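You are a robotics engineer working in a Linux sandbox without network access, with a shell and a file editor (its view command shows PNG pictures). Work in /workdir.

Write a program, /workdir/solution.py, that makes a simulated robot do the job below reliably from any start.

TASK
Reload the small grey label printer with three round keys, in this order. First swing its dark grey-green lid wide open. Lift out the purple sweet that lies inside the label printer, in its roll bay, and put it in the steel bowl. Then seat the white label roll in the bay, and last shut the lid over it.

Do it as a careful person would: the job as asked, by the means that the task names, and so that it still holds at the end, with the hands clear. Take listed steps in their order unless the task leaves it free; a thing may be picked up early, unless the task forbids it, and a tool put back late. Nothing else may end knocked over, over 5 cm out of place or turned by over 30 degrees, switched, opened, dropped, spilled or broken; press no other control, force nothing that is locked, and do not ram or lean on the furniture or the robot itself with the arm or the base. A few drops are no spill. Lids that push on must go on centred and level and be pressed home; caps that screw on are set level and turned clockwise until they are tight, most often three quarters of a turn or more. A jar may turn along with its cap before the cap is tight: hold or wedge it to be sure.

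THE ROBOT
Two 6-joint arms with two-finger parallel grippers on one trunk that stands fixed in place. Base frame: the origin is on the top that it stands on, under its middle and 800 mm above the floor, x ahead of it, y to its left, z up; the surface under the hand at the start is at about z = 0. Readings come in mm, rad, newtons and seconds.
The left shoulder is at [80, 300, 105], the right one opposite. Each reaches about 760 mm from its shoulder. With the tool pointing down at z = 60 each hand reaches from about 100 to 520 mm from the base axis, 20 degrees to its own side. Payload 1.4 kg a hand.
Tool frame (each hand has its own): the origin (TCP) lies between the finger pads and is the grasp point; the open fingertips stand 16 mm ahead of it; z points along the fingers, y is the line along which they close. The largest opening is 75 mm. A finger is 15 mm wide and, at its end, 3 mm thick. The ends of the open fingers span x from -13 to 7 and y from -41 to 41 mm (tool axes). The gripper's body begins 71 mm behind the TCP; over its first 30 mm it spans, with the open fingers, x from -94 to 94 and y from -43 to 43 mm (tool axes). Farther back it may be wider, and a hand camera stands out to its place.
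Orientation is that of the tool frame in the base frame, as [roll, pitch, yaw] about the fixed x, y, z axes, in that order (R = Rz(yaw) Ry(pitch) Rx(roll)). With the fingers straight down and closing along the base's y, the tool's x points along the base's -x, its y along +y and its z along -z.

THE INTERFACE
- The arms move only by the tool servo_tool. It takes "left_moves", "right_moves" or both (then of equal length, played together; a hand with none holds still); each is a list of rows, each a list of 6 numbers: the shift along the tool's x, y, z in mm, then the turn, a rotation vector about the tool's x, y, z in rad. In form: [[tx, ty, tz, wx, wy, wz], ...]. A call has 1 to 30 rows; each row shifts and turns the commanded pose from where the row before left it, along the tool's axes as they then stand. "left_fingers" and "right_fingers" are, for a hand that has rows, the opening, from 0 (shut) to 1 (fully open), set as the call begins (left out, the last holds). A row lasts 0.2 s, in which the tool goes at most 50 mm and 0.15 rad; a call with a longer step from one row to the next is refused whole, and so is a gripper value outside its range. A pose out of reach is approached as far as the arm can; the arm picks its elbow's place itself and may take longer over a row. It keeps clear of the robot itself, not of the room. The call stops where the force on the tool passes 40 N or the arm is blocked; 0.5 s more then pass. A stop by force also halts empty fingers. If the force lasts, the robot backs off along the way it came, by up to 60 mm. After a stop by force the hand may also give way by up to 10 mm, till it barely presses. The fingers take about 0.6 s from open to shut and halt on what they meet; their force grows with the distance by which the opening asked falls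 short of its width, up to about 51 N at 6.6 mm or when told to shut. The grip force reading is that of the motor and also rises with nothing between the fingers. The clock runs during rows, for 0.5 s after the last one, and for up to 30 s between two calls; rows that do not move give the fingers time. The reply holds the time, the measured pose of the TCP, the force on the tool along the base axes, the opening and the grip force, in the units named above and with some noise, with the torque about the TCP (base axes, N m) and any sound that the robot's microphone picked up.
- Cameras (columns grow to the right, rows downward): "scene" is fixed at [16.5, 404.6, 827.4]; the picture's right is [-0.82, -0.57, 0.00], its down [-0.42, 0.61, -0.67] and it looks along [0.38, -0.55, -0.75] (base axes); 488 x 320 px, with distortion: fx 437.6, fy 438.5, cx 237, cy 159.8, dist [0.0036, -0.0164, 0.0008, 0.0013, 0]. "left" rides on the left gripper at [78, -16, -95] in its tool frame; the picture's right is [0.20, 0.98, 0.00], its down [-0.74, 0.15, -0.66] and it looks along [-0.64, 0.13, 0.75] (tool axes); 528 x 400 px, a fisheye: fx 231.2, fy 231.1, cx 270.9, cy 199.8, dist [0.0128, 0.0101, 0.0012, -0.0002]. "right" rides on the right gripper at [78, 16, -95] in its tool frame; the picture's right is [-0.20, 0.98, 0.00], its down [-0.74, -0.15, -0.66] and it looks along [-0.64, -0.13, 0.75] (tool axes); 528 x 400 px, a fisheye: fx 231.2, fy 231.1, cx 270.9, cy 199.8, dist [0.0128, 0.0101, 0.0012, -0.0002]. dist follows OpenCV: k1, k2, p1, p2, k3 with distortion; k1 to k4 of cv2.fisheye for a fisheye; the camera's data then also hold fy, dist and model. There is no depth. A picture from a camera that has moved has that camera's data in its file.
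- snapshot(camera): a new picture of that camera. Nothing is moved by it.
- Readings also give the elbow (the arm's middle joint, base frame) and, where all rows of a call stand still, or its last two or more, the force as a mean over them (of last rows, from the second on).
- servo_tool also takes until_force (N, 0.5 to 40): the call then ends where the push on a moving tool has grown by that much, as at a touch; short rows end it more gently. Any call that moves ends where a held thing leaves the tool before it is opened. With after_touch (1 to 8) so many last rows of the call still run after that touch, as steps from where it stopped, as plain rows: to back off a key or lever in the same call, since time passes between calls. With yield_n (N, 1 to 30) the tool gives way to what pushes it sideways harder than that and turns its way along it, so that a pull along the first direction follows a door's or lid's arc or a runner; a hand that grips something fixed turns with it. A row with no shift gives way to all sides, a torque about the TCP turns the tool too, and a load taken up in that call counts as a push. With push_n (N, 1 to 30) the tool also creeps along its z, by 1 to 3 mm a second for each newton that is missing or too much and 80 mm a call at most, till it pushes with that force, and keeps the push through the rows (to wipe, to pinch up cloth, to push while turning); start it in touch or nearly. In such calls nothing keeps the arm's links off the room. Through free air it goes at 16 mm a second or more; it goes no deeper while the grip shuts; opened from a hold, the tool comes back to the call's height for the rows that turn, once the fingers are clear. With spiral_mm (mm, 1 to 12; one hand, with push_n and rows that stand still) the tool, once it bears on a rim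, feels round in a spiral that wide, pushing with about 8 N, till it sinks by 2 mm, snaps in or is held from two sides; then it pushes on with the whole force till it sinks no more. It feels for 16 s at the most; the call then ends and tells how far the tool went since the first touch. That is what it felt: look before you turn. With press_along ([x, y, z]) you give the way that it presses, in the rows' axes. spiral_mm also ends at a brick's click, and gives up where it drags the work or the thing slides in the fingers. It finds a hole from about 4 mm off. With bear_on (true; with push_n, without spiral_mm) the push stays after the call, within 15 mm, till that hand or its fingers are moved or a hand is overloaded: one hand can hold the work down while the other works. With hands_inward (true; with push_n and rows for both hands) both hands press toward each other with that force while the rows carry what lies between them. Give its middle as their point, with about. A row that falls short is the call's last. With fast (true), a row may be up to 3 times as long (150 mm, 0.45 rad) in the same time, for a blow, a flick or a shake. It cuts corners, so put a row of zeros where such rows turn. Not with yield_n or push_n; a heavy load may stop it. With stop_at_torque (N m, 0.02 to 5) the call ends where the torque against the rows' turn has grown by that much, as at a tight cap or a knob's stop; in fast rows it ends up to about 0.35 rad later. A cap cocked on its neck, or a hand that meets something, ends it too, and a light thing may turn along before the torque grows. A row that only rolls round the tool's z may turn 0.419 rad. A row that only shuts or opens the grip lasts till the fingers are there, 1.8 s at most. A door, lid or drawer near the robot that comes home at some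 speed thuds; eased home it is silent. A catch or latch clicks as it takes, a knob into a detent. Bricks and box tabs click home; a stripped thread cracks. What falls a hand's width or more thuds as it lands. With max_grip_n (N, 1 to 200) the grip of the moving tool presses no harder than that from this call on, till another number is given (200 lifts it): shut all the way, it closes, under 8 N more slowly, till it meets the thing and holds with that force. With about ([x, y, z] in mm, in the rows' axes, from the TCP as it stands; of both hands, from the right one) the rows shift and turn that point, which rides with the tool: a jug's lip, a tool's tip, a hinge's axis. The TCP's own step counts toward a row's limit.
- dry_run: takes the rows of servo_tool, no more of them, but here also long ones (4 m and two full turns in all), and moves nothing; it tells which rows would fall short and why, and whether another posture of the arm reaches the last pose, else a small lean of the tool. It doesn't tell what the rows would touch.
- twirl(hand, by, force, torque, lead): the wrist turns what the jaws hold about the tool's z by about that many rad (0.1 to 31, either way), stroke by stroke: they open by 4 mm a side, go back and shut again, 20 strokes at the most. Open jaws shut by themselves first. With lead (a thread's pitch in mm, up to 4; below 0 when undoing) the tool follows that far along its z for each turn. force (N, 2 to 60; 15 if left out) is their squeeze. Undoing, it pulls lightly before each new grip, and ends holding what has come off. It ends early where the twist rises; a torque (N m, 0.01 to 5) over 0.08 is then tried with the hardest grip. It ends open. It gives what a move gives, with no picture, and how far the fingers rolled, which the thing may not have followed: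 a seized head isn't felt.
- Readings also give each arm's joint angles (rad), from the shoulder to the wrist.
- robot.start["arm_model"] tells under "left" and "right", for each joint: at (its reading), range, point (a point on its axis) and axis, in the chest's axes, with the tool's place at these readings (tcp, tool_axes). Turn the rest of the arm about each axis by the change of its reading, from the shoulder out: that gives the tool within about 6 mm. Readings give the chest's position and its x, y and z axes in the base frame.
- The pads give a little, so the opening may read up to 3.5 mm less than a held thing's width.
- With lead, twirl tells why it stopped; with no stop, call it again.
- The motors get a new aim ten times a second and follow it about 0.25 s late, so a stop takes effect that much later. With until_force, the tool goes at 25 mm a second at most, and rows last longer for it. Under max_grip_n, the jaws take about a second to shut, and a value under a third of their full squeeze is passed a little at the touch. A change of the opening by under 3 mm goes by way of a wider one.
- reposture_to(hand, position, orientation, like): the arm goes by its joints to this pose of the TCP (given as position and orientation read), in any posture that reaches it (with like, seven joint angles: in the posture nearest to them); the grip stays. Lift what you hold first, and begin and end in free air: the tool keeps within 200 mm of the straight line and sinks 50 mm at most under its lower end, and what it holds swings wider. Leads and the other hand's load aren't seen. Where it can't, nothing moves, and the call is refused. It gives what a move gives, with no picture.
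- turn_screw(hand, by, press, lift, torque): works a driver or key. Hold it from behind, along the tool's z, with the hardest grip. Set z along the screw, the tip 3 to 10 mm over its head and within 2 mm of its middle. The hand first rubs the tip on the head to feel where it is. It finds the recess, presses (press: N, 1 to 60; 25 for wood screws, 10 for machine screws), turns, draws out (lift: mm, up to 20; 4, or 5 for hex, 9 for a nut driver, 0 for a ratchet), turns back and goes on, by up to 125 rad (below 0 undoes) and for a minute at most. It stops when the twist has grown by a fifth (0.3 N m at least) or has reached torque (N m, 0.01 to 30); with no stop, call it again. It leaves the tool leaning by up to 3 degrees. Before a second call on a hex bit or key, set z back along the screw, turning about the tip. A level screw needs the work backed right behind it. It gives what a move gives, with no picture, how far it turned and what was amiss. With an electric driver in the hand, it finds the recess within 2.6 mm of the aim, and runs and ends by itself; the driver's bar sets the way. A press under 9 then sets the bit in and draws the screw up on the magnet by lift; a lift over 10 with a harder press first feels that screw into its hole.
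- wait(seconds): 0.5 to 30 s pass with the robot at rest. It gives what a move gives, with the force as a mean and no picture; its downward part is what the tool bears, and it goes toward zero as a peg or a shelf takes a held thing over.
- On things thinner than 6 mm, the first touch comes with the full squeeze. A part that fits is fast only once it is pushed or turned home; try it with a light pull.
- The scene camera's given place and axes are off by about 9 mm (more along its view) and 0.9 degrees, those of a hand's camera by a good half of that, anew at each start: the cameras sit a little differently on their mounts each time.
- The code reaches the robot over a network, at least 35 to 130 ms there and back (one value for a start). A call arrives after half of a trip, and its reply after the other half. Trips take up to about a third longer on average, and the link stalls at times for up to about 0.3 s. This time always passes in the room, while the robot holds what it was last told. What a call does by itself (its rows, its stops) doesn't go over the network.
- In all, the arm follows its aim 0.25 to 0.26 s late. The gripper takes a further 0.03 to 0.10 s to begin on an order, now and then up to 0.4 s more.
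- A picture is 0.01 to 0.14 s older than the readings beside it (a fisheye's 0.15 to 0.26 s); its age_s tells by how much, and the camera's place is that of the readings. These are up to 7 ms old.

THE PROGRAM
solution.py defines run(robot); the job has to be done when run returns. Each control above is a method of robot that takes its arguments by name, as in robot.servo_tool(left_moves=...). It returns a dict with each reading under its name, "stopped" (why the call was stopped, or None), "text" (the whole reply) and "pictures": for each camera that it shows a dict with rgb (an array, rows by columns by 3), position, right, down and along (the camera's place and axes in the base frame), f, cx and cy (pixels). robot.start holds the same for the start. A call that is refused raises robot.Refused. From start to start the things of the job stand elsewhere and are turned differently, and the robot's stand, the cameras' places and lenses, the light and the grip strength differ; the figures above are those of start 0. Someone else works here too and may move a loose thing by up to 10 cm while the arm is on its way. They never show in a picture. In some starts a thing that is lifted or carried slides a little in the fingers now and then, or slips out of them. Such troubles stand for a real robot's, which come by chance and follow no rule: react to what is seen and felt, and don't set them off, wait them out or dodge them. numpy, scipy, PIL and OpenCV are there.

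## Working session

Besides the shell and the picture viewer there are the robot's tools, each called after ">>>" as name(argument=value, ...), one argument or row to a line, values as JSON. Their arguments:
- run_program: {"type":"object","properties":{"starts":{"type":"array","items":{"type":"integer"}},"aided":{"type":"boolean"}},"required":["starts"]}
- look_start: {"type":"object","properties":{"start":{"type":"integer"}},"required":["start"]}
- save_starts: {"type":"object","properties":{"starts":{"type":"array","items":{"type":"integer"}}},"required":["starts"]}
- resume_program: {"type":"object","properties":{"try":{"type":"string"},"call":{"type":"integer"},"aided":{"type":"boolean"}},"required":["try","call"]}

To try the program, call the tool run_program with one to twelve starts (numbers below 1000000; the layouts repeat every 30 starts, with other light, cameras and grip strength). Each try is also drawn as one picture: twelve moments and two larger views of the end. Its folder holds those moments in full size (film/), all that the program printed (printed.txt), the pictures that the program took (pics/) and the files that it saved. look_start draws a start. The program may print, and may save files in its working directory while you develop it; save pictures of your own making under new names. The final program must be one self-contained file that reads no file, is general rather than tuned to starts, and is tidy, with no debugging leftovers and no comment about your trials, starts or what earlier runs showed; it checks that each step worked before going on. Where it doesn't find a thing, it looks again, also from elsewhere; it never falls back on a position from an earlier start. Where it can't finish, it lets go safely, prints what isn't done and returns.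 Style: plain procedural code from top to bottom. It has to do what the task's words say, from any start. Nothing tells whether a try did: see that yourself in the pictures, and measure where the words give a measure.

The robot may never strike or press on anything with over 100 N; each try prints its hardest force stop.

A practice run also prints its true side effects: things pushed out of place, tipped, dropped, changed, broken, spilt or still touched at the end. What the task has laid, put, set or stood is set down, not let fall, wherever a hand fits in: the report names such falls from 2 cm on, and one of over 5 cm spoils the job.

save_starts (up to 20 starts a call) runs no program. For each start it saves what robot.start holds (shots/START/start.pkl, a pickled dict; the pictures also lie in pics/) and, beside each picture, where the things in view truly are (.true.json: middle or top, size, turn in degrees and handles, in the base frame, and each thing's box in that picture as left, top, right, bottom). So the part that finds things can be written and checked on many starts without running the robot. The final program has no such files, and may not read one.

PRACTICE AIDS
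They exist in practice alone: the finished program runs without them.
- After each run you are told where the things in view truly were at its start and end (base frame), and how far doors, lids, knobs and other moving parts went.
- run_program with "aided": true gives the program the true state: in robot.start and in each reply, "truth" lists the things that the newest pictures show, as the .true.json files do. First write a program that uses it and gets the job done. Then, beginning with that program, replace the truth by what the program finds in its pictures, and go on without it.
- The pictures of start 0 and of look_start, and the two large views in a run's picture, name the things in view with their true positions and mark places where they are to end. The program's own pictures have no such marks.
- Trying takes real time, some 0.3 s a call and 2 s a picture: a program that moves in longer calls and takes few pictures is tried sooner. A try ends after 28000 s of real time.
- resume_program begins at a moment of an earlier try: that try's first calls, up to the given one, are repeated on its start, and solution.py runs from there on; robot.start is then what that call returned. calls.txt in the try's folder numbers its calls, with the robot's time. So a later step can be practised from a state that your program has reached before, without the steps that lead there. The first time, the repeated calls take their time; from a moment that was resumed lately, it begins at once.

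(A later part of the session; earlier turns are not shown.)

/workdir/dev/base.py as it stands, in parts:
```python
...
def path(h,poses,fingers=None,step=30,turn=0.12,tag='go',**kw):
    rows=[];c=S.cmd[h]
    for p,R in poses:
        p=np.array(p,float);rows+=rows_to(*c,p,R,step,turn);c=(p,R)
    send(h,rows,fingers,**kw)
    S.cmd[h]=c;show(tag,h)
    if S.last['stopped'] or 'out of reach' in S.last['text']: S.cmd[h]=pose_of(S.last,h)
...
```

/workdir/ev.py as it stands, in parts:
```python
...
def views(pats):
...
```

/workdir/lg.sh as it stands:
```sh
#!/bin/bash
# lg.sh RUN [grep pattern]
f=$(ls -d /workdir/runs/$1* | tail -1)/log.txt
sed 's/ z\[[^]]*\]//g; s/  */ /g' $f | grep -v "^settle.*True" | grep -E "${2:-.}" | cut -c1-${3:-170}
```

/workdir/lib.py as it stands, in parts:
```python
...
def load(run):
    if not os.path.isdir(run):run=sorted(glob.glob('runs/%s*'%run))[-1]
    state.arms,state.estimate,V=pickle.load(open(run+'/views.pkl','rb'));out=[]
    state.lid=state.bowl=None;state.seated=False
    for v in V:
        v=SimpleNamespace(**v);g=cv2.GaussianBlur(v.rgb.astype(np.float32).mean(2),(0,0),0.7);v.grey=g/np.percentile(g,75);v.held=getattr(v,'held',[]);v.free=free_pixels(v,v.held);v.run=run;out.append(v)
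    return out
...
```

>>> run_program(
  starts=[134,135,122,123,125,127],
  aided=true,
)

```text
start 134: the program ran to its end; ended at 298 s after 144 calls; force stops 0; side effects: none; picture: runs/021_start134/film.png
truly, at the start (base frame, mm): lid of the label printer middle [306.0, -22.0, 92.0], turned to -0.0 degrees (shut 0.0, open 105.0); steel mixing bowl middle [427.0, 256.0, 40.0], turned 4.0 degrees; label roll middle [311.0, -209.0, 21.0], turned -54.0 degrees; label printer cord middle [365.0, -219.0, 36.0]; purple tub lid middle [370.0, 430.0, 64.0], turned -90.0 degrees; label printer plug middle [518.0, -248.0, 21.0], turned -129.0 degrees; tub with the purple lid middle [370.0, 430.0, 33.0], turned -90.0 degrees; green tub lid middle [230.0, 430.0, 64.0], turned -90.0 degrees; tub with the green lid middle [230.0, 430.0, 33.0], turned -90.0 degrees; shop scale middle [370.0, -530.0, 210.0], turned -90.0 degrees; power key of the label printer middle [258.0, 68.0, 89.0], slid to -0.0 (shut 0.0, open 2.0); green sweets key of the label printer middle [234.0, 39.0, 89.0], slid to -0.0 (shut 0.0, open 2.0); sweet scoop middle [300.0, 565.0, 21.0], turned 2.0 degrees; label printer middle [267.0, 11.0, 44.0], turned -130.0 degrees; purple sweets key of the label printer middle [210.0, 9.0, 89.0], slid to -0.0 (shut 0.0, open 2.0); shop scale tare button middle [226.0, -590.0, 64.0], slid to -0.0 (shut 0.0, open 2.0)
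truly, at the end (base frame, mm): lid of the label printer middle [307.0, -21.0, 92.0], turned to -0.0 degrees (shut 0.0, open 105.0); purple sweet middle [425.0, 259.0, 10.0], turned -97.0 degrees; steel mixing bowl middle [427.0, 256.0, 40.0], turned 4.0 degrees; roll bay of the label printer top [305.0, -20.0, 39.0], turned -130.0 degrees; label printer cord middle [361.0, -221.0, 16.0]; purple tub lid middle [370.0, 430.0, 64.0], turned -90.0 degrees; tub with the purple lid middle [370.0, 430.0, 33.0], turned -90.0 degrees; power key of the label printer middle [259.0, 68.0, 89.0], slid to -0.0 (shut 0.0, open 2.0); label printer plug middle [513.0, -244.0, 20.0], turned -127.0 degrees; shop scale middle [370.0, -530.0, 210.0], turned -90.0 degrees; green sweets key of the label printer middle [235.0, 39.0, 89.0], slid to -0.0 (shut 0.0, open 2.0); purple sweets key of the label printer middle [210.0, 9.0, 89.0], slid to -0.0 (shut 0.0, open 2.0); label printer middle [268.0, 11.0, 44.0], turned -130.0 degrees; sweet scoop middle [300.0, 565.0, 21.0], turned 2.0 degrees; shop scale tare button middle [226.0, -590.0, 64.0], slid to -0.0 (shut 0.0, open 2.0); tongs middle [326.0, 690.0, 15.0], turned 0.0 degrees
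truly, parts that move: lid of the label printer turns from 0 (shut) to 105 (open) degrees: -0 at the start, -0 to 102.1 on the way, -0 at the end; power key of the label printer slides from 0 (shut) to 2 (open) mm: -0 at the start, -0 to -0 on the way, -0 at the end; green sweets key of the label printer slides from 0 (shut) to 2 (open) mm: -0 at the start, -0 to -0 on the way, -0 at the end; purple sweets key of the label printer slides from 0 (shut) to 2 (open) mm: -0 at the start, -0 to -0 on the way, -0 at the end; shop scale tare button slides from 0 (shut) to 2 (open) mm: -0 at the start, -0 to -0 on the way, -0 at the end
Done: the sweet is in the bowl, the roll is seated and the lid is shut.

start 135: the program ran to its end; ended at 326 s after 164 calls; force stops 0; side effects: none; picture: runs/021_start135/film.png
truly, at the start (base frame, mm): lid of the label printer middle [306.0, -22.0, 92.0], turned to -0.0 degrees (shut 0.0, open 105.0); steel mixing bowl middle [562.0, 164.0, 40.0], turned -131.0 degrees; label roll middle [296.0, -187.0, 21.0], turned 49.0 degrees; label printer cord middle [362.0, -216.0, 37.0]; purple tub lid middle [370.0, 430.0, 64.0], turned -90.0 degrees; label printer plug middle [518.0, -247.0, 21.0], turned -129.0 degrees; tub with the purple lid middle [370.0, 430.0, 33.0], turned -90.0 degrees; green tub lid middle [230.0, 430.0, 64.0], turned -90.0 degrees; shop scale middle [370.0, -530.0, 210.0], turned -90.0 degrees; tub with the green lid middle [230.0, 430.0, 33.0], turned -90.0 degrees; power key of the label printer middle [258.0, 68.0, 89.0], slid to -0.0 (shut 0.0, open 2.0); green sweets key of the label printer middle [234.0, 39.0, 89.0], slid to -0.0 (shut 0.0, open 2.0); sweet scoop middle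 [300.0, 565.0, 21.0], turned 2.0 degrees; label printer middle [267.0, 11.0, 44.0], turned -130.0 degrees; purple sweets key of the label printer middle [210.0, 9.0, 89.0], slid to -0.0 (shut 0.0, open 2.0); tongs middle [326.0, 690.0, 15.0], turned 0.0 degrees
truly, at the end (base frame, mm): lid of the label printer middle [306.0, -22.0, 92.0], turned to -0.0 degrees (shut 0.0, open 105.0); purple sweet middle [565.0, 165.0, 10.0], turned -108.0 degrees; steel mixing bowl middle [562.0, 164.0, 40.0], turned -131.0 degrees; roll bay of the label printer top [305.0, -21.0, 39.0], turned -130.0 degrees; label printer cord middle [375.0, -213.0, 22.0]; power key of the label printer middle [259.0, 68.0, 89.0], slid to -0.0 (shut 0.0, open 2.0); label printer plug middle [539.0, -234.0, 21.0], turned -127.0 degrees; shop scale middle [370.0, -530.0, 210.0], turned -90.0 degrees; green sweets key of the label printer middle [234.0, 39.0, 89.0], slid to -0.0 (shut 0.0, open 2.0); purple sweets key of the label printer middle [210.0, 9.0, 89.0], slid to -0.0 (shut 0.0, open 2.0); label printer middle [267.0, 11.0, 44.0], turned -130.0 degrees; shop scale tare button middle [226.0, -590.0, 64.0], slid to -0.0 (shut 0.0, open 2.0); glass storage jar middle [606.0, 140.0, 512.0], turned -90.0 degrees
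truly, parts that move: lid of the label printer turns from 0 (shut) to 105 (open) degrees: -0 at the start, -0 to 103.2 on the way, -0 at the end; power key of the label printer slides from 0 (shut) to 2 (open) mm: -0 at the start, -0 to -0 on the way, -0 at the end; green sweets key of the label printer slides from 0 (shut) to 2 (open) mm: -0 at the start, -0 to -0 on the way, -0 at the end; purple sweets key of the label printer slides from 0 (shut) to 2 (open) mm: -0 at the start, -0 to -0 on the way, -0 at the end; shop scale tare button slides from 0 (shut) to 2 (open) mm: -0 at the start, -0 to -0 on the way, -0 at the end
Done: the sweet is in the bowl, the roll is seated and the lid is shut.

start 122: the program ran to its end; ended at 240 s after 125 calls; force stops 0; side effects: none; picture: runs/021_start122/film.png
truly, at the start (base frame, mm): lid of the label printer middle [306.0, 28.0, 92.0], turned to -0.0 degrees (shut 0.0, open 105.0); steel mixing bowl middle [437.0, 298.0, 40.0], turned 97.0 degrees; label roll middle [260.0, -171.0, 22.0], turned 134.0 degrees; label printer cord middle [368.0, -174.0, 9.0]; label printer plug middle [518.0, -198.0, 21.0], turned -129.0 degrees; shop scale middle [370.0, -480.0, 210.0], turned -90.0 degrees; purple tub lid middle [370.0, 480.0, 64.0], turned -90.0 degrees; tub with the purple lid middle [370.0, 480.0, 33.0], turned -90.0 degrees; power key of the label printer middle [258.0, 118.0, 89.0], slid to -0.0 (shut 0.0, open 2.0); green tub lid middle [230.0, 480.0, 64.0], turned -90.0 degrees; green sweets key of the label printer middle [234.0, 89.0, 89.0], slid to -0.0 (shut 0.0, open 2.0); tub with the green lid middle [230.0, 480.0, 33.0], turned -90.0 degrees; label printer middle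 [267.0, 61.0, 44.0], turned -130.0 degrees; purple sweets key of the label printer middle [210.0, 59.0, 89.0], slid to -0.0 (shut 0.0, open 2.0); sweet scoop middle [300.0, 615.0, 21.0], turned 2.0 degrees; tub with the white lid middle [606.0, 370.0, 463.0], turned -90.0 degrees
truly, at the end (base frame, mm): lid of the label printer middle [306.0, 28.0, 92.0], turned to -0.0 degrees (shut 0.0, open 105.0); purple sweet middle [424.0, 299.0, 10.0], turned -92.0 degrees; steel mixing bowl middle [437.0, 298.0, 40.0], turned 97.0 degrees; roll bay of the label printer top [305.0, 29.0, 39.0], turned -130.0 degrees; power key of the label printer middle [259.0, 118.0, 89.0], slid to -0.0 (shut 0.0, open 2.0); label printer cord middle [368.0, -174.0, 9.0]; shop scale middle [370.0, -480.0, 210.0], turned -90.0 degrees; purple tub lid middle [370.0, 480.0, 64.0], turned -90.0 degrees; green sweets key of the label printer middle [234.0, 88.0, 89.0], slid to -0.0 (shut 0.0, open 2.0); green tub lid middle [230.0, 480.0, 64.0], turned -90.0 degrees; tub with the purple lid middle [370.0, 480.0, 33.0], turned -90.0 degrees; label printer plug middle [518.0, -198.0, 21.0], turned -129.0 degrees; purple sweets key of the label printer middle [210.0, 59.0, 89.0], slid to -0.0 (shut 0.0, open 2.0); label printer middle [268.0, 61.0, 44.0], turned -130.0 degrees; shop scale tare button middle [226.0, -540.0, 64.0], slid to -0.0 (shut 0.0, open 2.0); sweet scoop middle [300.0, 615.0, 21.0], turned 2.0 degrees
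truly, parts that move: lid of the label printer turns from 0 (shut) to 105 (open) degrees: -0 at the start, -0 to 102.2 on the way, -0 at the end; power key of the label printer slides from 0 (shut) to 2 (open) mm: -0 at the start, -0 to -0 on the way, -0 at the end; green sweets key of the label printer slides from 0 (shut) to 2 (open) mm: -0 at the start, -0 to -0 on the way, -0 at the end; purple sweets key of the label printer slides from 0 (shut) to 2 (open) mm: -0 at the start, -0 to -0 on the way, -0 at the end; shop scale tare button slides from 0 (shut) to 2 (open) mm: -0 at the start, -0 to -0 on the way, -0 at the end
Done: the sweet is in the bowl, the roll is seated and the lid is shut.

start 123: the program ran to its end; ended at 240 s after 124 calls; force stops 0; side effects: none; picture: runs/021_start123/film.png
truly, at the start (base frame, mm): lid of the label printer middle [306.0, -22.0, 92.0], turned to -0.0 degrees (shut 0.0, open 105.0); steel mixing bowl middle [549.0, 216.0, 40.0], turned -179.0 degrees; label roll middle [215.0, -158.0, 21.0], turned -32.0 degrees; purple tub lid middle [370.0, 430.0, 64.0], turned -90.0 degrees; label printer cord middle [363.0, -221.0, 9.0]; tub with the purple lid middle [370.0, 430.0, 33.0], turned -90.0 degrees; label printer plug middle [518.0, -248.0, 21.0], turned -129.0 degrees; green tub lid middle [230.0, 430.0, 64.0], turned -90.0 degrees; tub with the green lid middle [230.0, 430.0, 33.0], turned -90.0 degrees; shop scale middle [370.0, -530.0, 210.0], turned -90.0 degrees; power key of the label printer middle [258.0, 68.0, 89.0], slid to -0.0 (shut 0.0, open 2.0); sweet scoop middle [300.0, 565.0, 21.0], turned 2.0 degrees; green sweets key of the label printer middle [234.0, 39.0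, 89.0], slid to -0.0 (shut 0.0, open 2.0); label printer middle [267.0, 11.0, 44.0], turned -130.0 degrees; purple sweets key of the label printer middle [210.0, 9.0, 89.0], slid to -0.0 (shut 0.0, open 2.0); tongs middle [326.0, 690.0, 15.0], turned 0.0 degrees
truly, at the end (base frame, mm): lid of the label printer middle [306.0, -22.0, 92.0], turned to -0.0 degrees (shut 0.0, open 105.0); purple sweet middle [549.0, 213.0, 10.0], turned -101.0 degrees; steel mixing bowl middle [549.0, 216.0, 40.0], turned -179.0 degrees; roll bay of the label printer top [305.0, -21.0, 39.0], turned -130.0 degrees; label printer cord middle [363.0, -221.0, 9.0]; purple tub lid middle [370.0, 430.0, 64.0], turned -90.0 degrees; green tub lid middle [230.0, 430.0, 64.0], turned -90.0 degrees; tub with the purple lid middle [370.0, 430.0, 33.0], turned -90.0 degrees; tub with the green lid middle [230.0, 430.0, 33.0], turned -90.0 degrees; power key of the label printer middle [259.0, 68.0, 89.0], slid to -0.0 (shut 0.0, open 2.0); label printer plug middle [518.0, -248.0, 21.0], turned -129.0 degrees; shop scale middle [370.0, -530.0, 210.0], turned -90.0 degrees; green sweets key of the label printer middle [234.0, 39.0, 89.0], slid to -0.0 (shut 0.0, open 2.0); purple sweets key of the label printer middle [210.0, 9.0, 89.0], slid to -0.0 (shut 0.0, open 2.0); label printer middle [268.0, 11.0, 44.0], turned -130.0 degrees; sweet scoop middle [300.0, 565.0, 21.0], turned 2.0 degrees
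truly, parts that move: lid of the label printer turns from 0 (shut) to 105 (open) degrees: -0 at the start, -0 to 103.2 on the way, -0 at the end; power key of the label printer slides from 0 (shut) to 2 (open) mm: -0 at the start, -0 to -0 on the way, -0 at the end; green sweets key of the label printer slides from 0 (shut) to 2 (open) mm: -0 at the start, -0 to -0 on the way, -0 at the end; purple sweets key of the label printer slides from 0 (shut) to 2 (open) mm: -0 at the start, -0 to -0 on the way, -0 at the end; shop scale tare button slides from 0 (shut) to 2 (open) mm: -0 at the start, -0 to -0 on the way, -0 at the end
Done: the sweet is in the bowl, the roll is seated and the lid is shut.

start 125: the program ran to its end; ended at 291 s after 148 calls; force stops 0; side effects: none; picture: runs/021_start125/film.png
truly, at the start (base frame, mm): lid of the label printer middle [306.0, 28.0, 92.0], turned to -0.0 degrees (shut 0.0, open 105.0); steel mixing bowl middle [545.0, 246.0, 40.0], turned 93.0 degrees; label roll middle [168.0, -174.0, 21.0], turned -92.0 degrees; label printer cord middle [363.0, -171.0, 9.0]; label printer plug middle [518.0, -198.0, 21.0], turned -129.0 degrees; shop scale middle [370.0, -480.0, 210.0], turned -90.0 degrees; purple tub lid middle [370.0, 480.0, 64.0], turned -90.0 degrees; tub with the purple lid middle [370.0, 480.0, 33.0], turned -90.0 degrees; power key of the label printer middle [258.0, 118.0, 89.0], slid to -0.0 (shut 0.0, open 2.0); green tub lid middle [230.0, 480.0, 64.0], turned -90.0 degrees; green sweets key of the label printer middle [234.0, 89.0, 89.0], slid to -0.0 (shut 0.0, open 2.0); tub with the green lid middle [230.0, 480.0, 33.0], turned -90.0 degrees; label printer middle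 [267.0, 61.0, 44.0], turned -130.0 degrees; purple sweets key of the label printer middle [210.0, 59.0, 89.0], slid to -0.0 (shut 0.0, open 2.0); sweet scoop middle [300.0, 615.0, 21.0], turned 2.0 degrees; glass storage jar middle [606.0, 190.0, 512.0], turned -90.0 degrees
truly, at the end (base frame, mm): lid of the label printer middle [307.0, 28.0, 92.0], turned to -0.0 degrees (shut 0.0, open 105.0); purple sweet middle [544.0, 247.0, 10.0], turned -97.0 degrees; steel mixing bowl middle [545.0, 246.0, 40.0], turned 93.0 degrees; power key of the label printer middle [259.0, 118.0, 89.0], slid to -0.0 (shut 0.0, open 2.0); label printer cord middle [363.0, -171.0, 9.0]; shop scale middle [370.0, -480.0, 210.0], turned -90.0 degrees; green sweets key of the label printer middle [234.0, 89.0, 89.0], slid to -0.0 (shut 0.0, open 2.0); green tub lid middle [230.0, 480.0, 64.0], turned -90.0 degrees; label printer plug middle [518.0, -198.0, 21.0], turned -129.0 degrees; purple sweets key of the label printer middle [210.0, 59.0, 89.0], slid to -0.0 (shut 0.0, open 2.0); tub with the green lid middle [230.0, 480.0, 33.0], turned -90.0 degrees; label printer middle [268.0, 61.0, 44.0], turned -130.0 degrees; glass storage jar middle [606.0, 190.0, 512.0], turned -90.0 degrees
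truly, parts that move: lid of the label printer turns from 0 (shut) to 105 (open) degrees: -0 at the start, -0 to 103.1 on the way, -0 at the end; power key of the label printer slides from 0 (shut) to 2 (open) mm: -0 at the start, -0 to -0 on the way, -0 at the end; green sweets key of the label printer slides from 0 (shut) to 2 (open) mm: -0 at the start, -0 to -0 on the way, -0 at the end; purple sweets key of the label printer slides from 0 (shut) to 2 (open) mm: -0 at the start, -0 to -0 on the way, -0 at the end; shop scale tare button slides from 0 (shut) to 2 (open) mm: -0 at the start, -0 to -0 on the way, -0 at the end
Done: the sweet is in the bowl, the roll is seated and the lid is shut.

start 127: the program ran to its end; ended at 239 s after 124 calls; force stops 0; side effects: none; picture: runs/021_start127/film.png
truly, at the start (base frame, mm): lid of the label printer middle [306.0, 28.0, 92.0], turned to -0.0 degrees (shut 0.0, open 105.0); purple sweet middle [305.0, 29.0, 49.0], turned -90.0 degrees; steel mixing bowl middle [542.0, 182.0, 40.0], turned -101.0 degrees; label roll middle [215.0, -103.0, 21.0], turned -23.0 degrees; label printer cord middle [363.0, -171.0, 9.0]; label printer plug middle [518.0, -198.0, 21.0], turned -129.0 degrees; shop scale middle [370.0, -480.0, 210.0], turned -90.0 degrees; purple tub lid middle [370.0, 480.0, 64.0], turned -90.0 degrees; tub with the purple lid middle [370.0, 480.0, 33.0], turned -90.0 degrees; power key of the label printer middle [258.0, 118.0, 89.0], slid to -0.0 (shut 0.0, open 2.0); green tub lid middle [230.0, 480.0, 64.0], turned -90.0 degrees; green sweets key of the label printer middle [234.0, 89.0, 89.0], slid to -0.0 (shut 0.0, open 2.0); tub with the green lid middle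 [230.0, 480.0, 33.0], turned -90.0 degrees; label printer middle [267.0, 61.0, 44.0], turned -130.0 degrees; purple sweets key of the label printer middle [210.0, 59.0, 89.0], slid to -0.0 (shut 0.0, open 2.0); sweet scoop middle [300.0, 615.0, 21.0], turned 2.0 degrees
truly, at the end (base frame, mm): lid of the label printer middle [306.0, 28.0, 92.0], turned to -0.0 degrees (shut 0.0, open 105.0); purple sweet middle [541.0, 182.0, 10.0], turned -102.0 degrees; steel mixing bowl middle [542.0, 182.0, 40.0], turned -101.0 degrees; roll bay of the label printer top [305.0, 29.0, 39.0], turned -130.0 degrees; label printer cord middle [363.0, -171.0, 9.0]; shop scale middle [370.0, -480.0, 210.0], turned -90.0 degrees; purple tub lid middle [370.0, 480.0, 64.0], turned -90.0 degrees; green tub lid middle [230.0, 480.0, 64.0], turned -90.0 degrees; tub with the purple lid middle [370.0, 480.0, 33.0], turned -90.0 degrees; label printer plug middle [518.0, -198.0, 21.0], turned -129.0 degrees; label printer middle [267.0, 61.0, 44.0], turned -130.0 degrees; shop scale tare button middle [226.0, -540.0, 64.0], slid to -0.0 (shut 0.0, open 2.0); tub with the white lid middle [606.0, 370.0, 463.0], turned -90.0 degrees; white tub lid middle [606.0, 370.0, 494.0], turned -90.0 degrees; glass storage jar middle [606.0, 190.0, 512.0], turned -90.0 degrees; ink pad middle [606.0, 525.0, 438.0], turned -90.0 degrees
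truly, parts that move: lid of the label printer turns from 0 (shut) to 105 (open) degrees: -0 at the start, -0 to 103.4 on the way, -0 at the end; power key of the label printer slides from 0 (shut) to 2 (open) mm: -0 at the start, -0 to -0 on the way, -0 at the end; green sweets key of the label printer slides from 0 (shut) to 2 (open) mm: -0 at the start, -0 to -0 on the way, -0 at the end; purple sweets key of the label printer slides from 0 (shut) to 2 (open) mm: -0 at the start, -0 to -0 on the way, -0 at the end; shop scale tare button slides from 0 (shut) to 2 (open) mm: -0 at the start, -0 to -0 on the way, -0 at the end
Done: the sweet is in the bowl, the roll is seated and the lid is shut.
```

```bash
cd /workdir && ./lg.sh 021_start122 "find_|pick_up|set_fingers|roll_in" 150; echo; ./lg.sh 021_start125 "find_|pick_up|set_fingers|roll_in|False|None" 150
```

```text
 view 0 left ['run', 'survey', 'find_printer'] t 7.6 lid true -0.0
find_bowl -> middle=[430.9 296.2 4.9] s0.54 TRUE [436.3 299.8 40. ] 97.0 (2.6s)
find_bowl -> middle=[438.3 300.8 -0.9] s0.47 TRUE [436.3 299.8 40. ] 97.0 (3.0s)
set_fingers right 30 -> True t53.9 e[ 0.3 -0.9 1.1 -0.2 -0.1 0. ] F[2. 1. 1.] w30.0/0 
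set_fingers right 0 30 -> True t68.1 e[-1.2 1.9 1.4 0.5 0.3 0.1] F[-0. 0. -0.] w6.1/33 
set_fingers right 30 -> True t75.5 e[-0.2 2.5 0.3 -0. -0.5 -0. ] F[-3. -0. 1.] w29.9/0 
find_sweet -> middle=[304.2 30. 49. ] yaw=0.2 TRUE [304.1 30.2 49. ] -90.0 
set_fingers left 32 -> True t90.7 e[ 0. 1.1 1.1 -0.1 0.1 -0. ] F[ 0. -1. 1.] w32.4/0 
find_sweet -> middle=[303.2 28.7 49. ] yaw=0.8 TRUE [304. 28.7 49. ] -90.0 
set_fingers left 0 18 -> True t107.9 e[-0. -1.4 -0.6 -0.2 0. 0.1] F[ 1. -1. 2.] w23.4/15 
pick_up -> P[-0.8 0. 12.2] 
find_bowl -> middle=[431.9 299.4 -0.1] s0.41 TRUE [435.6 297.9 40. ] 97.0 (2.2s)
set_fingers left 40 -> True t124.8 e[-0.9 -0.5 0.4 -0.2 0.1 -0.2] F[1. 0. 0.] w40.3/0 
find_sweet -> middle=[422.8 301.4 10. ] yaw=178.9 TRUE [422.6 298.9 10. ] -92.0 
find_roll -> middle=[ 261.1 -172. 21.3] yaw=133.2 s0.49 TRUE [ 259.3 -171.4 22. ] 134.0 (6.0s)
find_roll -> middle=[ 257.3 -173.8 21.3] yaw=136.0 s0.63 TRUE [ 259.3 -171.4 22. ] 134.0 (5.2s)
set_fingers right 62 -> True t146.7 e[ 0.3 -0. 0.1 0.1 -0.3 0.2] F[2. 0. 1.] w61.7/0 
find_roll -> middle=[ 258. -171.4 21.3] yaw=134.8 s0.58 TRUE [ 259.3 -171.4 22. ] 134.0 (5.8s)
set_fingers right 0 25 -> True t164.8 e[-0.1 -0.8 0. -0.1 -0.1 0.1] F[-0. -1. 0.] w42.6/21 
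pick_up -> P[0.5 0. 6.4] 
roll_in_hand -> P[0. 0. 6.1] (4.5s)
roll_in_hand -> P[0. 0. 6.2] (4.4s)
set_fingers right 54 -> True t191.0 e[-1.2 -0.7 1.5 -0. -0.2 -0.2] F[-2. -1. -0.] w54.0/0 
find_roll -> middle=[302.7 31.8 61.3] yaw=49.2 s0.80 TRUE [302.1 30.8 62. ] -131.0 (1.9s)
set_fingers right 30 -> True t197.4 e[ 0.3 -0.3 2.1 -0. -0.1 -0.1] F[0. 0. 1.] w30.0/0 
set_fingers right 0 30 -> True t215.4 e[ 0.9 -0.5 1.4 0.4 0.4 -0.1] F[2. 0. 2.] w5.8/33 
set_fingers right 30 -> True t229.0 e[-0.7 0.1 3.7 0.5 0.3 0.1] F[ 0. -1. 0.] w29.6/0 

 view 0 left ['run', 'survey', 'find_printer'] t 7.9 lid true -0.0
find_bowl -> middle=[547.7 248.2 0.5] s0.42 TRUE [544.9 248.5 40. ] 93.0 (2.6s)
find_bowl -> middle=[548.9 249.6 -1. ] s0.41 TRUE [544.9 248.5 40. ] 93.0 (2.3s)
set_fingers right 30 -> True t56.9 e[ 0.5 -0.9 -1.4 -0.2 0.4 -0.2] F[3. 1. 1.] w30.3/0 
set_fingers right 0 30 -> True t72.1 e[-0.3 2.2 2.2 0.6 0.2 0.1] F[-1. -1. 3.] w5.6/31 
set_fingers right 30 -> True t79.4 e[ 0.6 1.7 0.8 0.1 -0. 0.3] F[ 1. -0. -2.] w29.7/0 
find_sweet -> middle=[303.8 29.3 49. ] yaw=1.1 TRUE [302.8 31.2 49. ] -90.0 
set_fingers left 32 -> True t94.6 e[-1. 2. -1.9 0.2 0.2 -0.2] F[-1. 2. -1.] w32.0/0 
find_sweet -> middle=[303.6 28.5 49. ] yaw=2.0 TRUE [302.7 29.6 49. ] -90.0 
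set_fingers left 0 18 -> True t109.6 e[ 0.3 -0.1 -0.5 0.2 -0.2 0.1] F[-0. 1. 0.] w23.7/14 
pick_up -> P[-0.6 0. 12.2] 
find_bowl -> middle=[546. 245.6 -3.3] s0.45 TRUE [541.6 246.9 40. ] 93.0 (2.1s)
set_fingers left 40 -> True t125.4 e[-1.2 -0.1 -0.6 0.1 0.3 -0.1] F[-2. -1. 0.] w40.8/0 
find_sweet -> middle=[541.4 247.3 10. ] yaw=173.2 TRUE [540.6 247.9 10. ] -97.0 
find_roll -> middle=[ 167.2 -175. 21.3] yaw=88.0 s0.60 TRUE [ 166.8 -175.1 21. ] -92.0 (5.5s)
find_roll -> middle=[ 165.7 -175.5 21.3] yaw=89.2 s0.57 TRUE [ 166.8 -175.1 21. ] -92.0 (6.3s)
under_cord -> False 
set_fingers right 62 -> True t148.0 e[ 1.1 0.1 0.2 0.1 -0.1 0.1] F[-1. -1. 0.] w61.6/0 
find_roll -> middle=[ 168.1 -174.2 21.3] yaw=88.8 s0.57 TRUE [ 166.8 -175.1 21. ] -92.0 (5.9s)
under_cord -> False 
set_fingers right 0 25 -> True t166.8 e[-0.1 -0.2 -1. 0.1 0. -0.2] F[-2. -0. -0.] w42.2/24 
slide right [2 P[ 168. -180. 102.5]] 10 -> False t169.2 e[0. 0. 0. 0. 0. 0.] F[0. 0. 2.] w8.2/0 ['stopped in row 8 (right hand): the held thing left t
set_fingers right 61.6 -> True t170.7 e[ 0. -0.4 -0.6 -0.3 0.2 0.1] F[-1. -1. -0.] w61.0/0 
pick_up -> None 
set_fingers right 75 -> True t172.8 e[ 0.2 0.8 -0.9 0.1 -0.2 0.1] F[-2. -0. -1.] w74.7/0 
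find_roll -> middle=[ 161.3 -175.3 21.3] yaw=89.2 s0.49 TRUE [ 161. -171.6 22. ] -91.0 (5.7s)
find_roll -> middle=[ 160.2 -173.3 21.3] yaw=90.8 s0.60 TRUE [ 161. -171.6 22. ] -91.0 (6.5s)
under_cord -> False 
set_fingers right 62 -> True t197.1 e[ 0.5 -0.7 -0.9 -0. -0.1 0.4] F[-1. -1. 0.] w61.9/0 
find_roll -> middle=[ 161.6 -171.6 21.3] yaw=90.0 s0.55 TRUE [ 161. -171.6 22. ] -91.0 (5.9s)
under_cord -> False 
set_fingers right 0 25 -> True t214.8 e[ 0.1 0.7 -0.8 0. 0.1 -0.1] F[-0. 1. 0.] w42.5/23 
pick_up -> P[0.6 0. 5.6] 
roll_in_hand -> P[1.2 0. 7.4] (4.4s)
roll_in_hand -> P[1.2 0. 7.4] (4.1s)
set_fingers right 54 -> True t241.5 e[-0.7 -0.3 1. 0.2 -0. 0. ] F[0. 1. 0.] w54.3/0 
find_roll -> middle=[304.9 30.5 61.3] yaw=50.8 s0.73 TRUE [304.5 29.9 61. ] -130.0 (1.7s)
set_fingers right 30 -> True t247.7 e[-0.3 0.3 0.4 0.2 0.3 -0. ] F[-0. -3. -2.] w30.2/0 
set_fingers right 0 30 -> True t266.6 e[ 1.3 0.6 0.5 0.1 0.3 -0.1] F[-1. -1. 0.] w5.9/31 
set_fingers right 30 -> True t279.4 e[ 0.1 0.6 -0.8 -0.2 0.2 0.2] F[-1. -1. 1.] w29.7/0 
```

View /workdir/runs/021_start135/film.png

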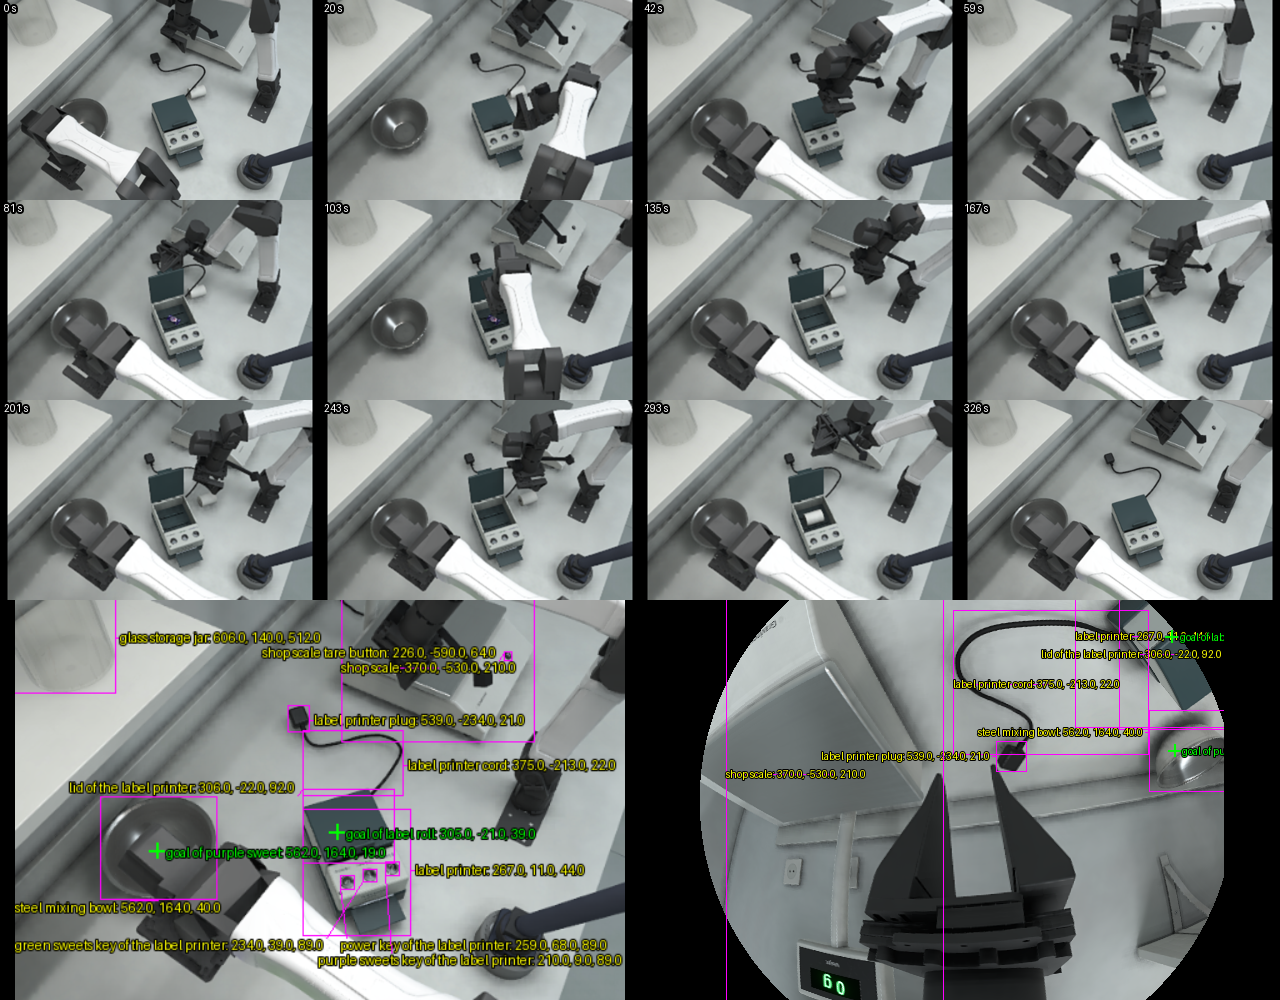

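```bash
cd /workdir && export OMP_NUM_THREADS=1 && cat > t9.py <<'E'
import pickle,glob,sys,numpy as np,os
from types import SimpleNamespace
for r in sorted(glob.glob('runs/0*')):
    if r[5:8]<sys.argv[1] or not os.path.exists(r+'/views.pkl'):continue
    try:_,_,V=pickle.load(open(r+'/views.pkl','rb'))
    except Exception as e:continue
    s=int(r.split('start')[1].split('_')[0]);import json
    t0={t['name']:t for f in glob.glob('shots/%d/pics/*.true.json'%(s%30))+glob.glob('shots/%d/*.true.json'%(s%30)) for t in (lambda j:j if isinstance(j,list) else j.get('things',[]))(json.load(open(f)))}
    last={k:np.array(t['centre']) for k,t in t0.items() if 'centre' in t};out=[]
    for v in V:
        for t in v.get('truth',[]):
            if t['name'] in('label roll','steel mixing bowl','label printer'):
                c=np.array(t['centre'])
                if t['name'] in last and np.linalg.norm(c-last[t['name']])>12 and not(t['name']=='label roll' and c[2]>40):out.append('%s v%d %s'%(t['name'][-5:],v['n'],(c-last[t['name']]).round()))
                last[t['name']]=c
    print(r[5:],len(t0),out)
E
python3 t9.py 012
```

```text
012_start34 16 []
012_start38 16 [' roll v19 [17. -5.  1.]']
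012_start44 16 ['inter v16 [-23. -22.   0.]']
012_start49 16 []
012_start53 16 []
012_start59 16 ['inter v17 [ -2. -23.   0.]']
013_start74 16 []
013_start75 16 []
013_start78 16 []
013_start89 16 []
014_start74 16 []
014_start75 16 ['inter v18 [-9. 55.  1.]', 'inter v19 [-26.  11.  19.]', 'inter v20 [ 21.  -9. -20.]', 'inter v21 [-18.  12.  21.]', 'inter v22 [ 19. -12. -21.]', 'inter v23 [-19.  12.  21.]', 'inter v24 [ 17. -11. -19.]', 'inter v25 [-18.  11.  19.]', 'inter v26 [ 19. -11. -21.]', 'inter v27 [-18.  12.  21.]']
014_start78 16 [' roll v18 [44. 14.  0.]']
014_start89 16 [' roll v18 [48. 27.  0.]']
015_start74 16 [' roll v18 [51.  3. -1.]']
015_start75 16 [' roll v18 [-47.  12.   0.]']
015_start78 16 [' roll v18 [75. 27.  0.]']
015_start89 16 [' roll v18 [62. 22. -1.]']
016_start103 16 []
016_start106 16 []
016_start107 14 []
016_start109 16 []
016_start90 16 []
016_start91 16 []
016_start94 16 []
016_start99 16 []
017_start90 16 []
017_start94 16 []
020_start104 16 [' roll v19 [-69.   1.   0.]']
020_start105 16 [' roll v18 [ -4. -19.   1.]', 'inter v18 [-11. -17.  10.]', ' roll v19 [-32. -69.   0.]', 'inter v19 [ 19. -42. -10.]', ' roll v22 [-28.  13.   0.]']
020_start108 16 [' roll v18 [78. 24.  0.]']
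020_start119 16 [' roll v18 [65. 24. -1.]']
021_start122 16 []
021_start123 16 []
021_start125 15 []
021_start127 16 []
021_start134 16 [' roll v19 [-70.  -2.   0.]']
021_start135 16 [' roll v18 [-49.  10.   0.]']
```

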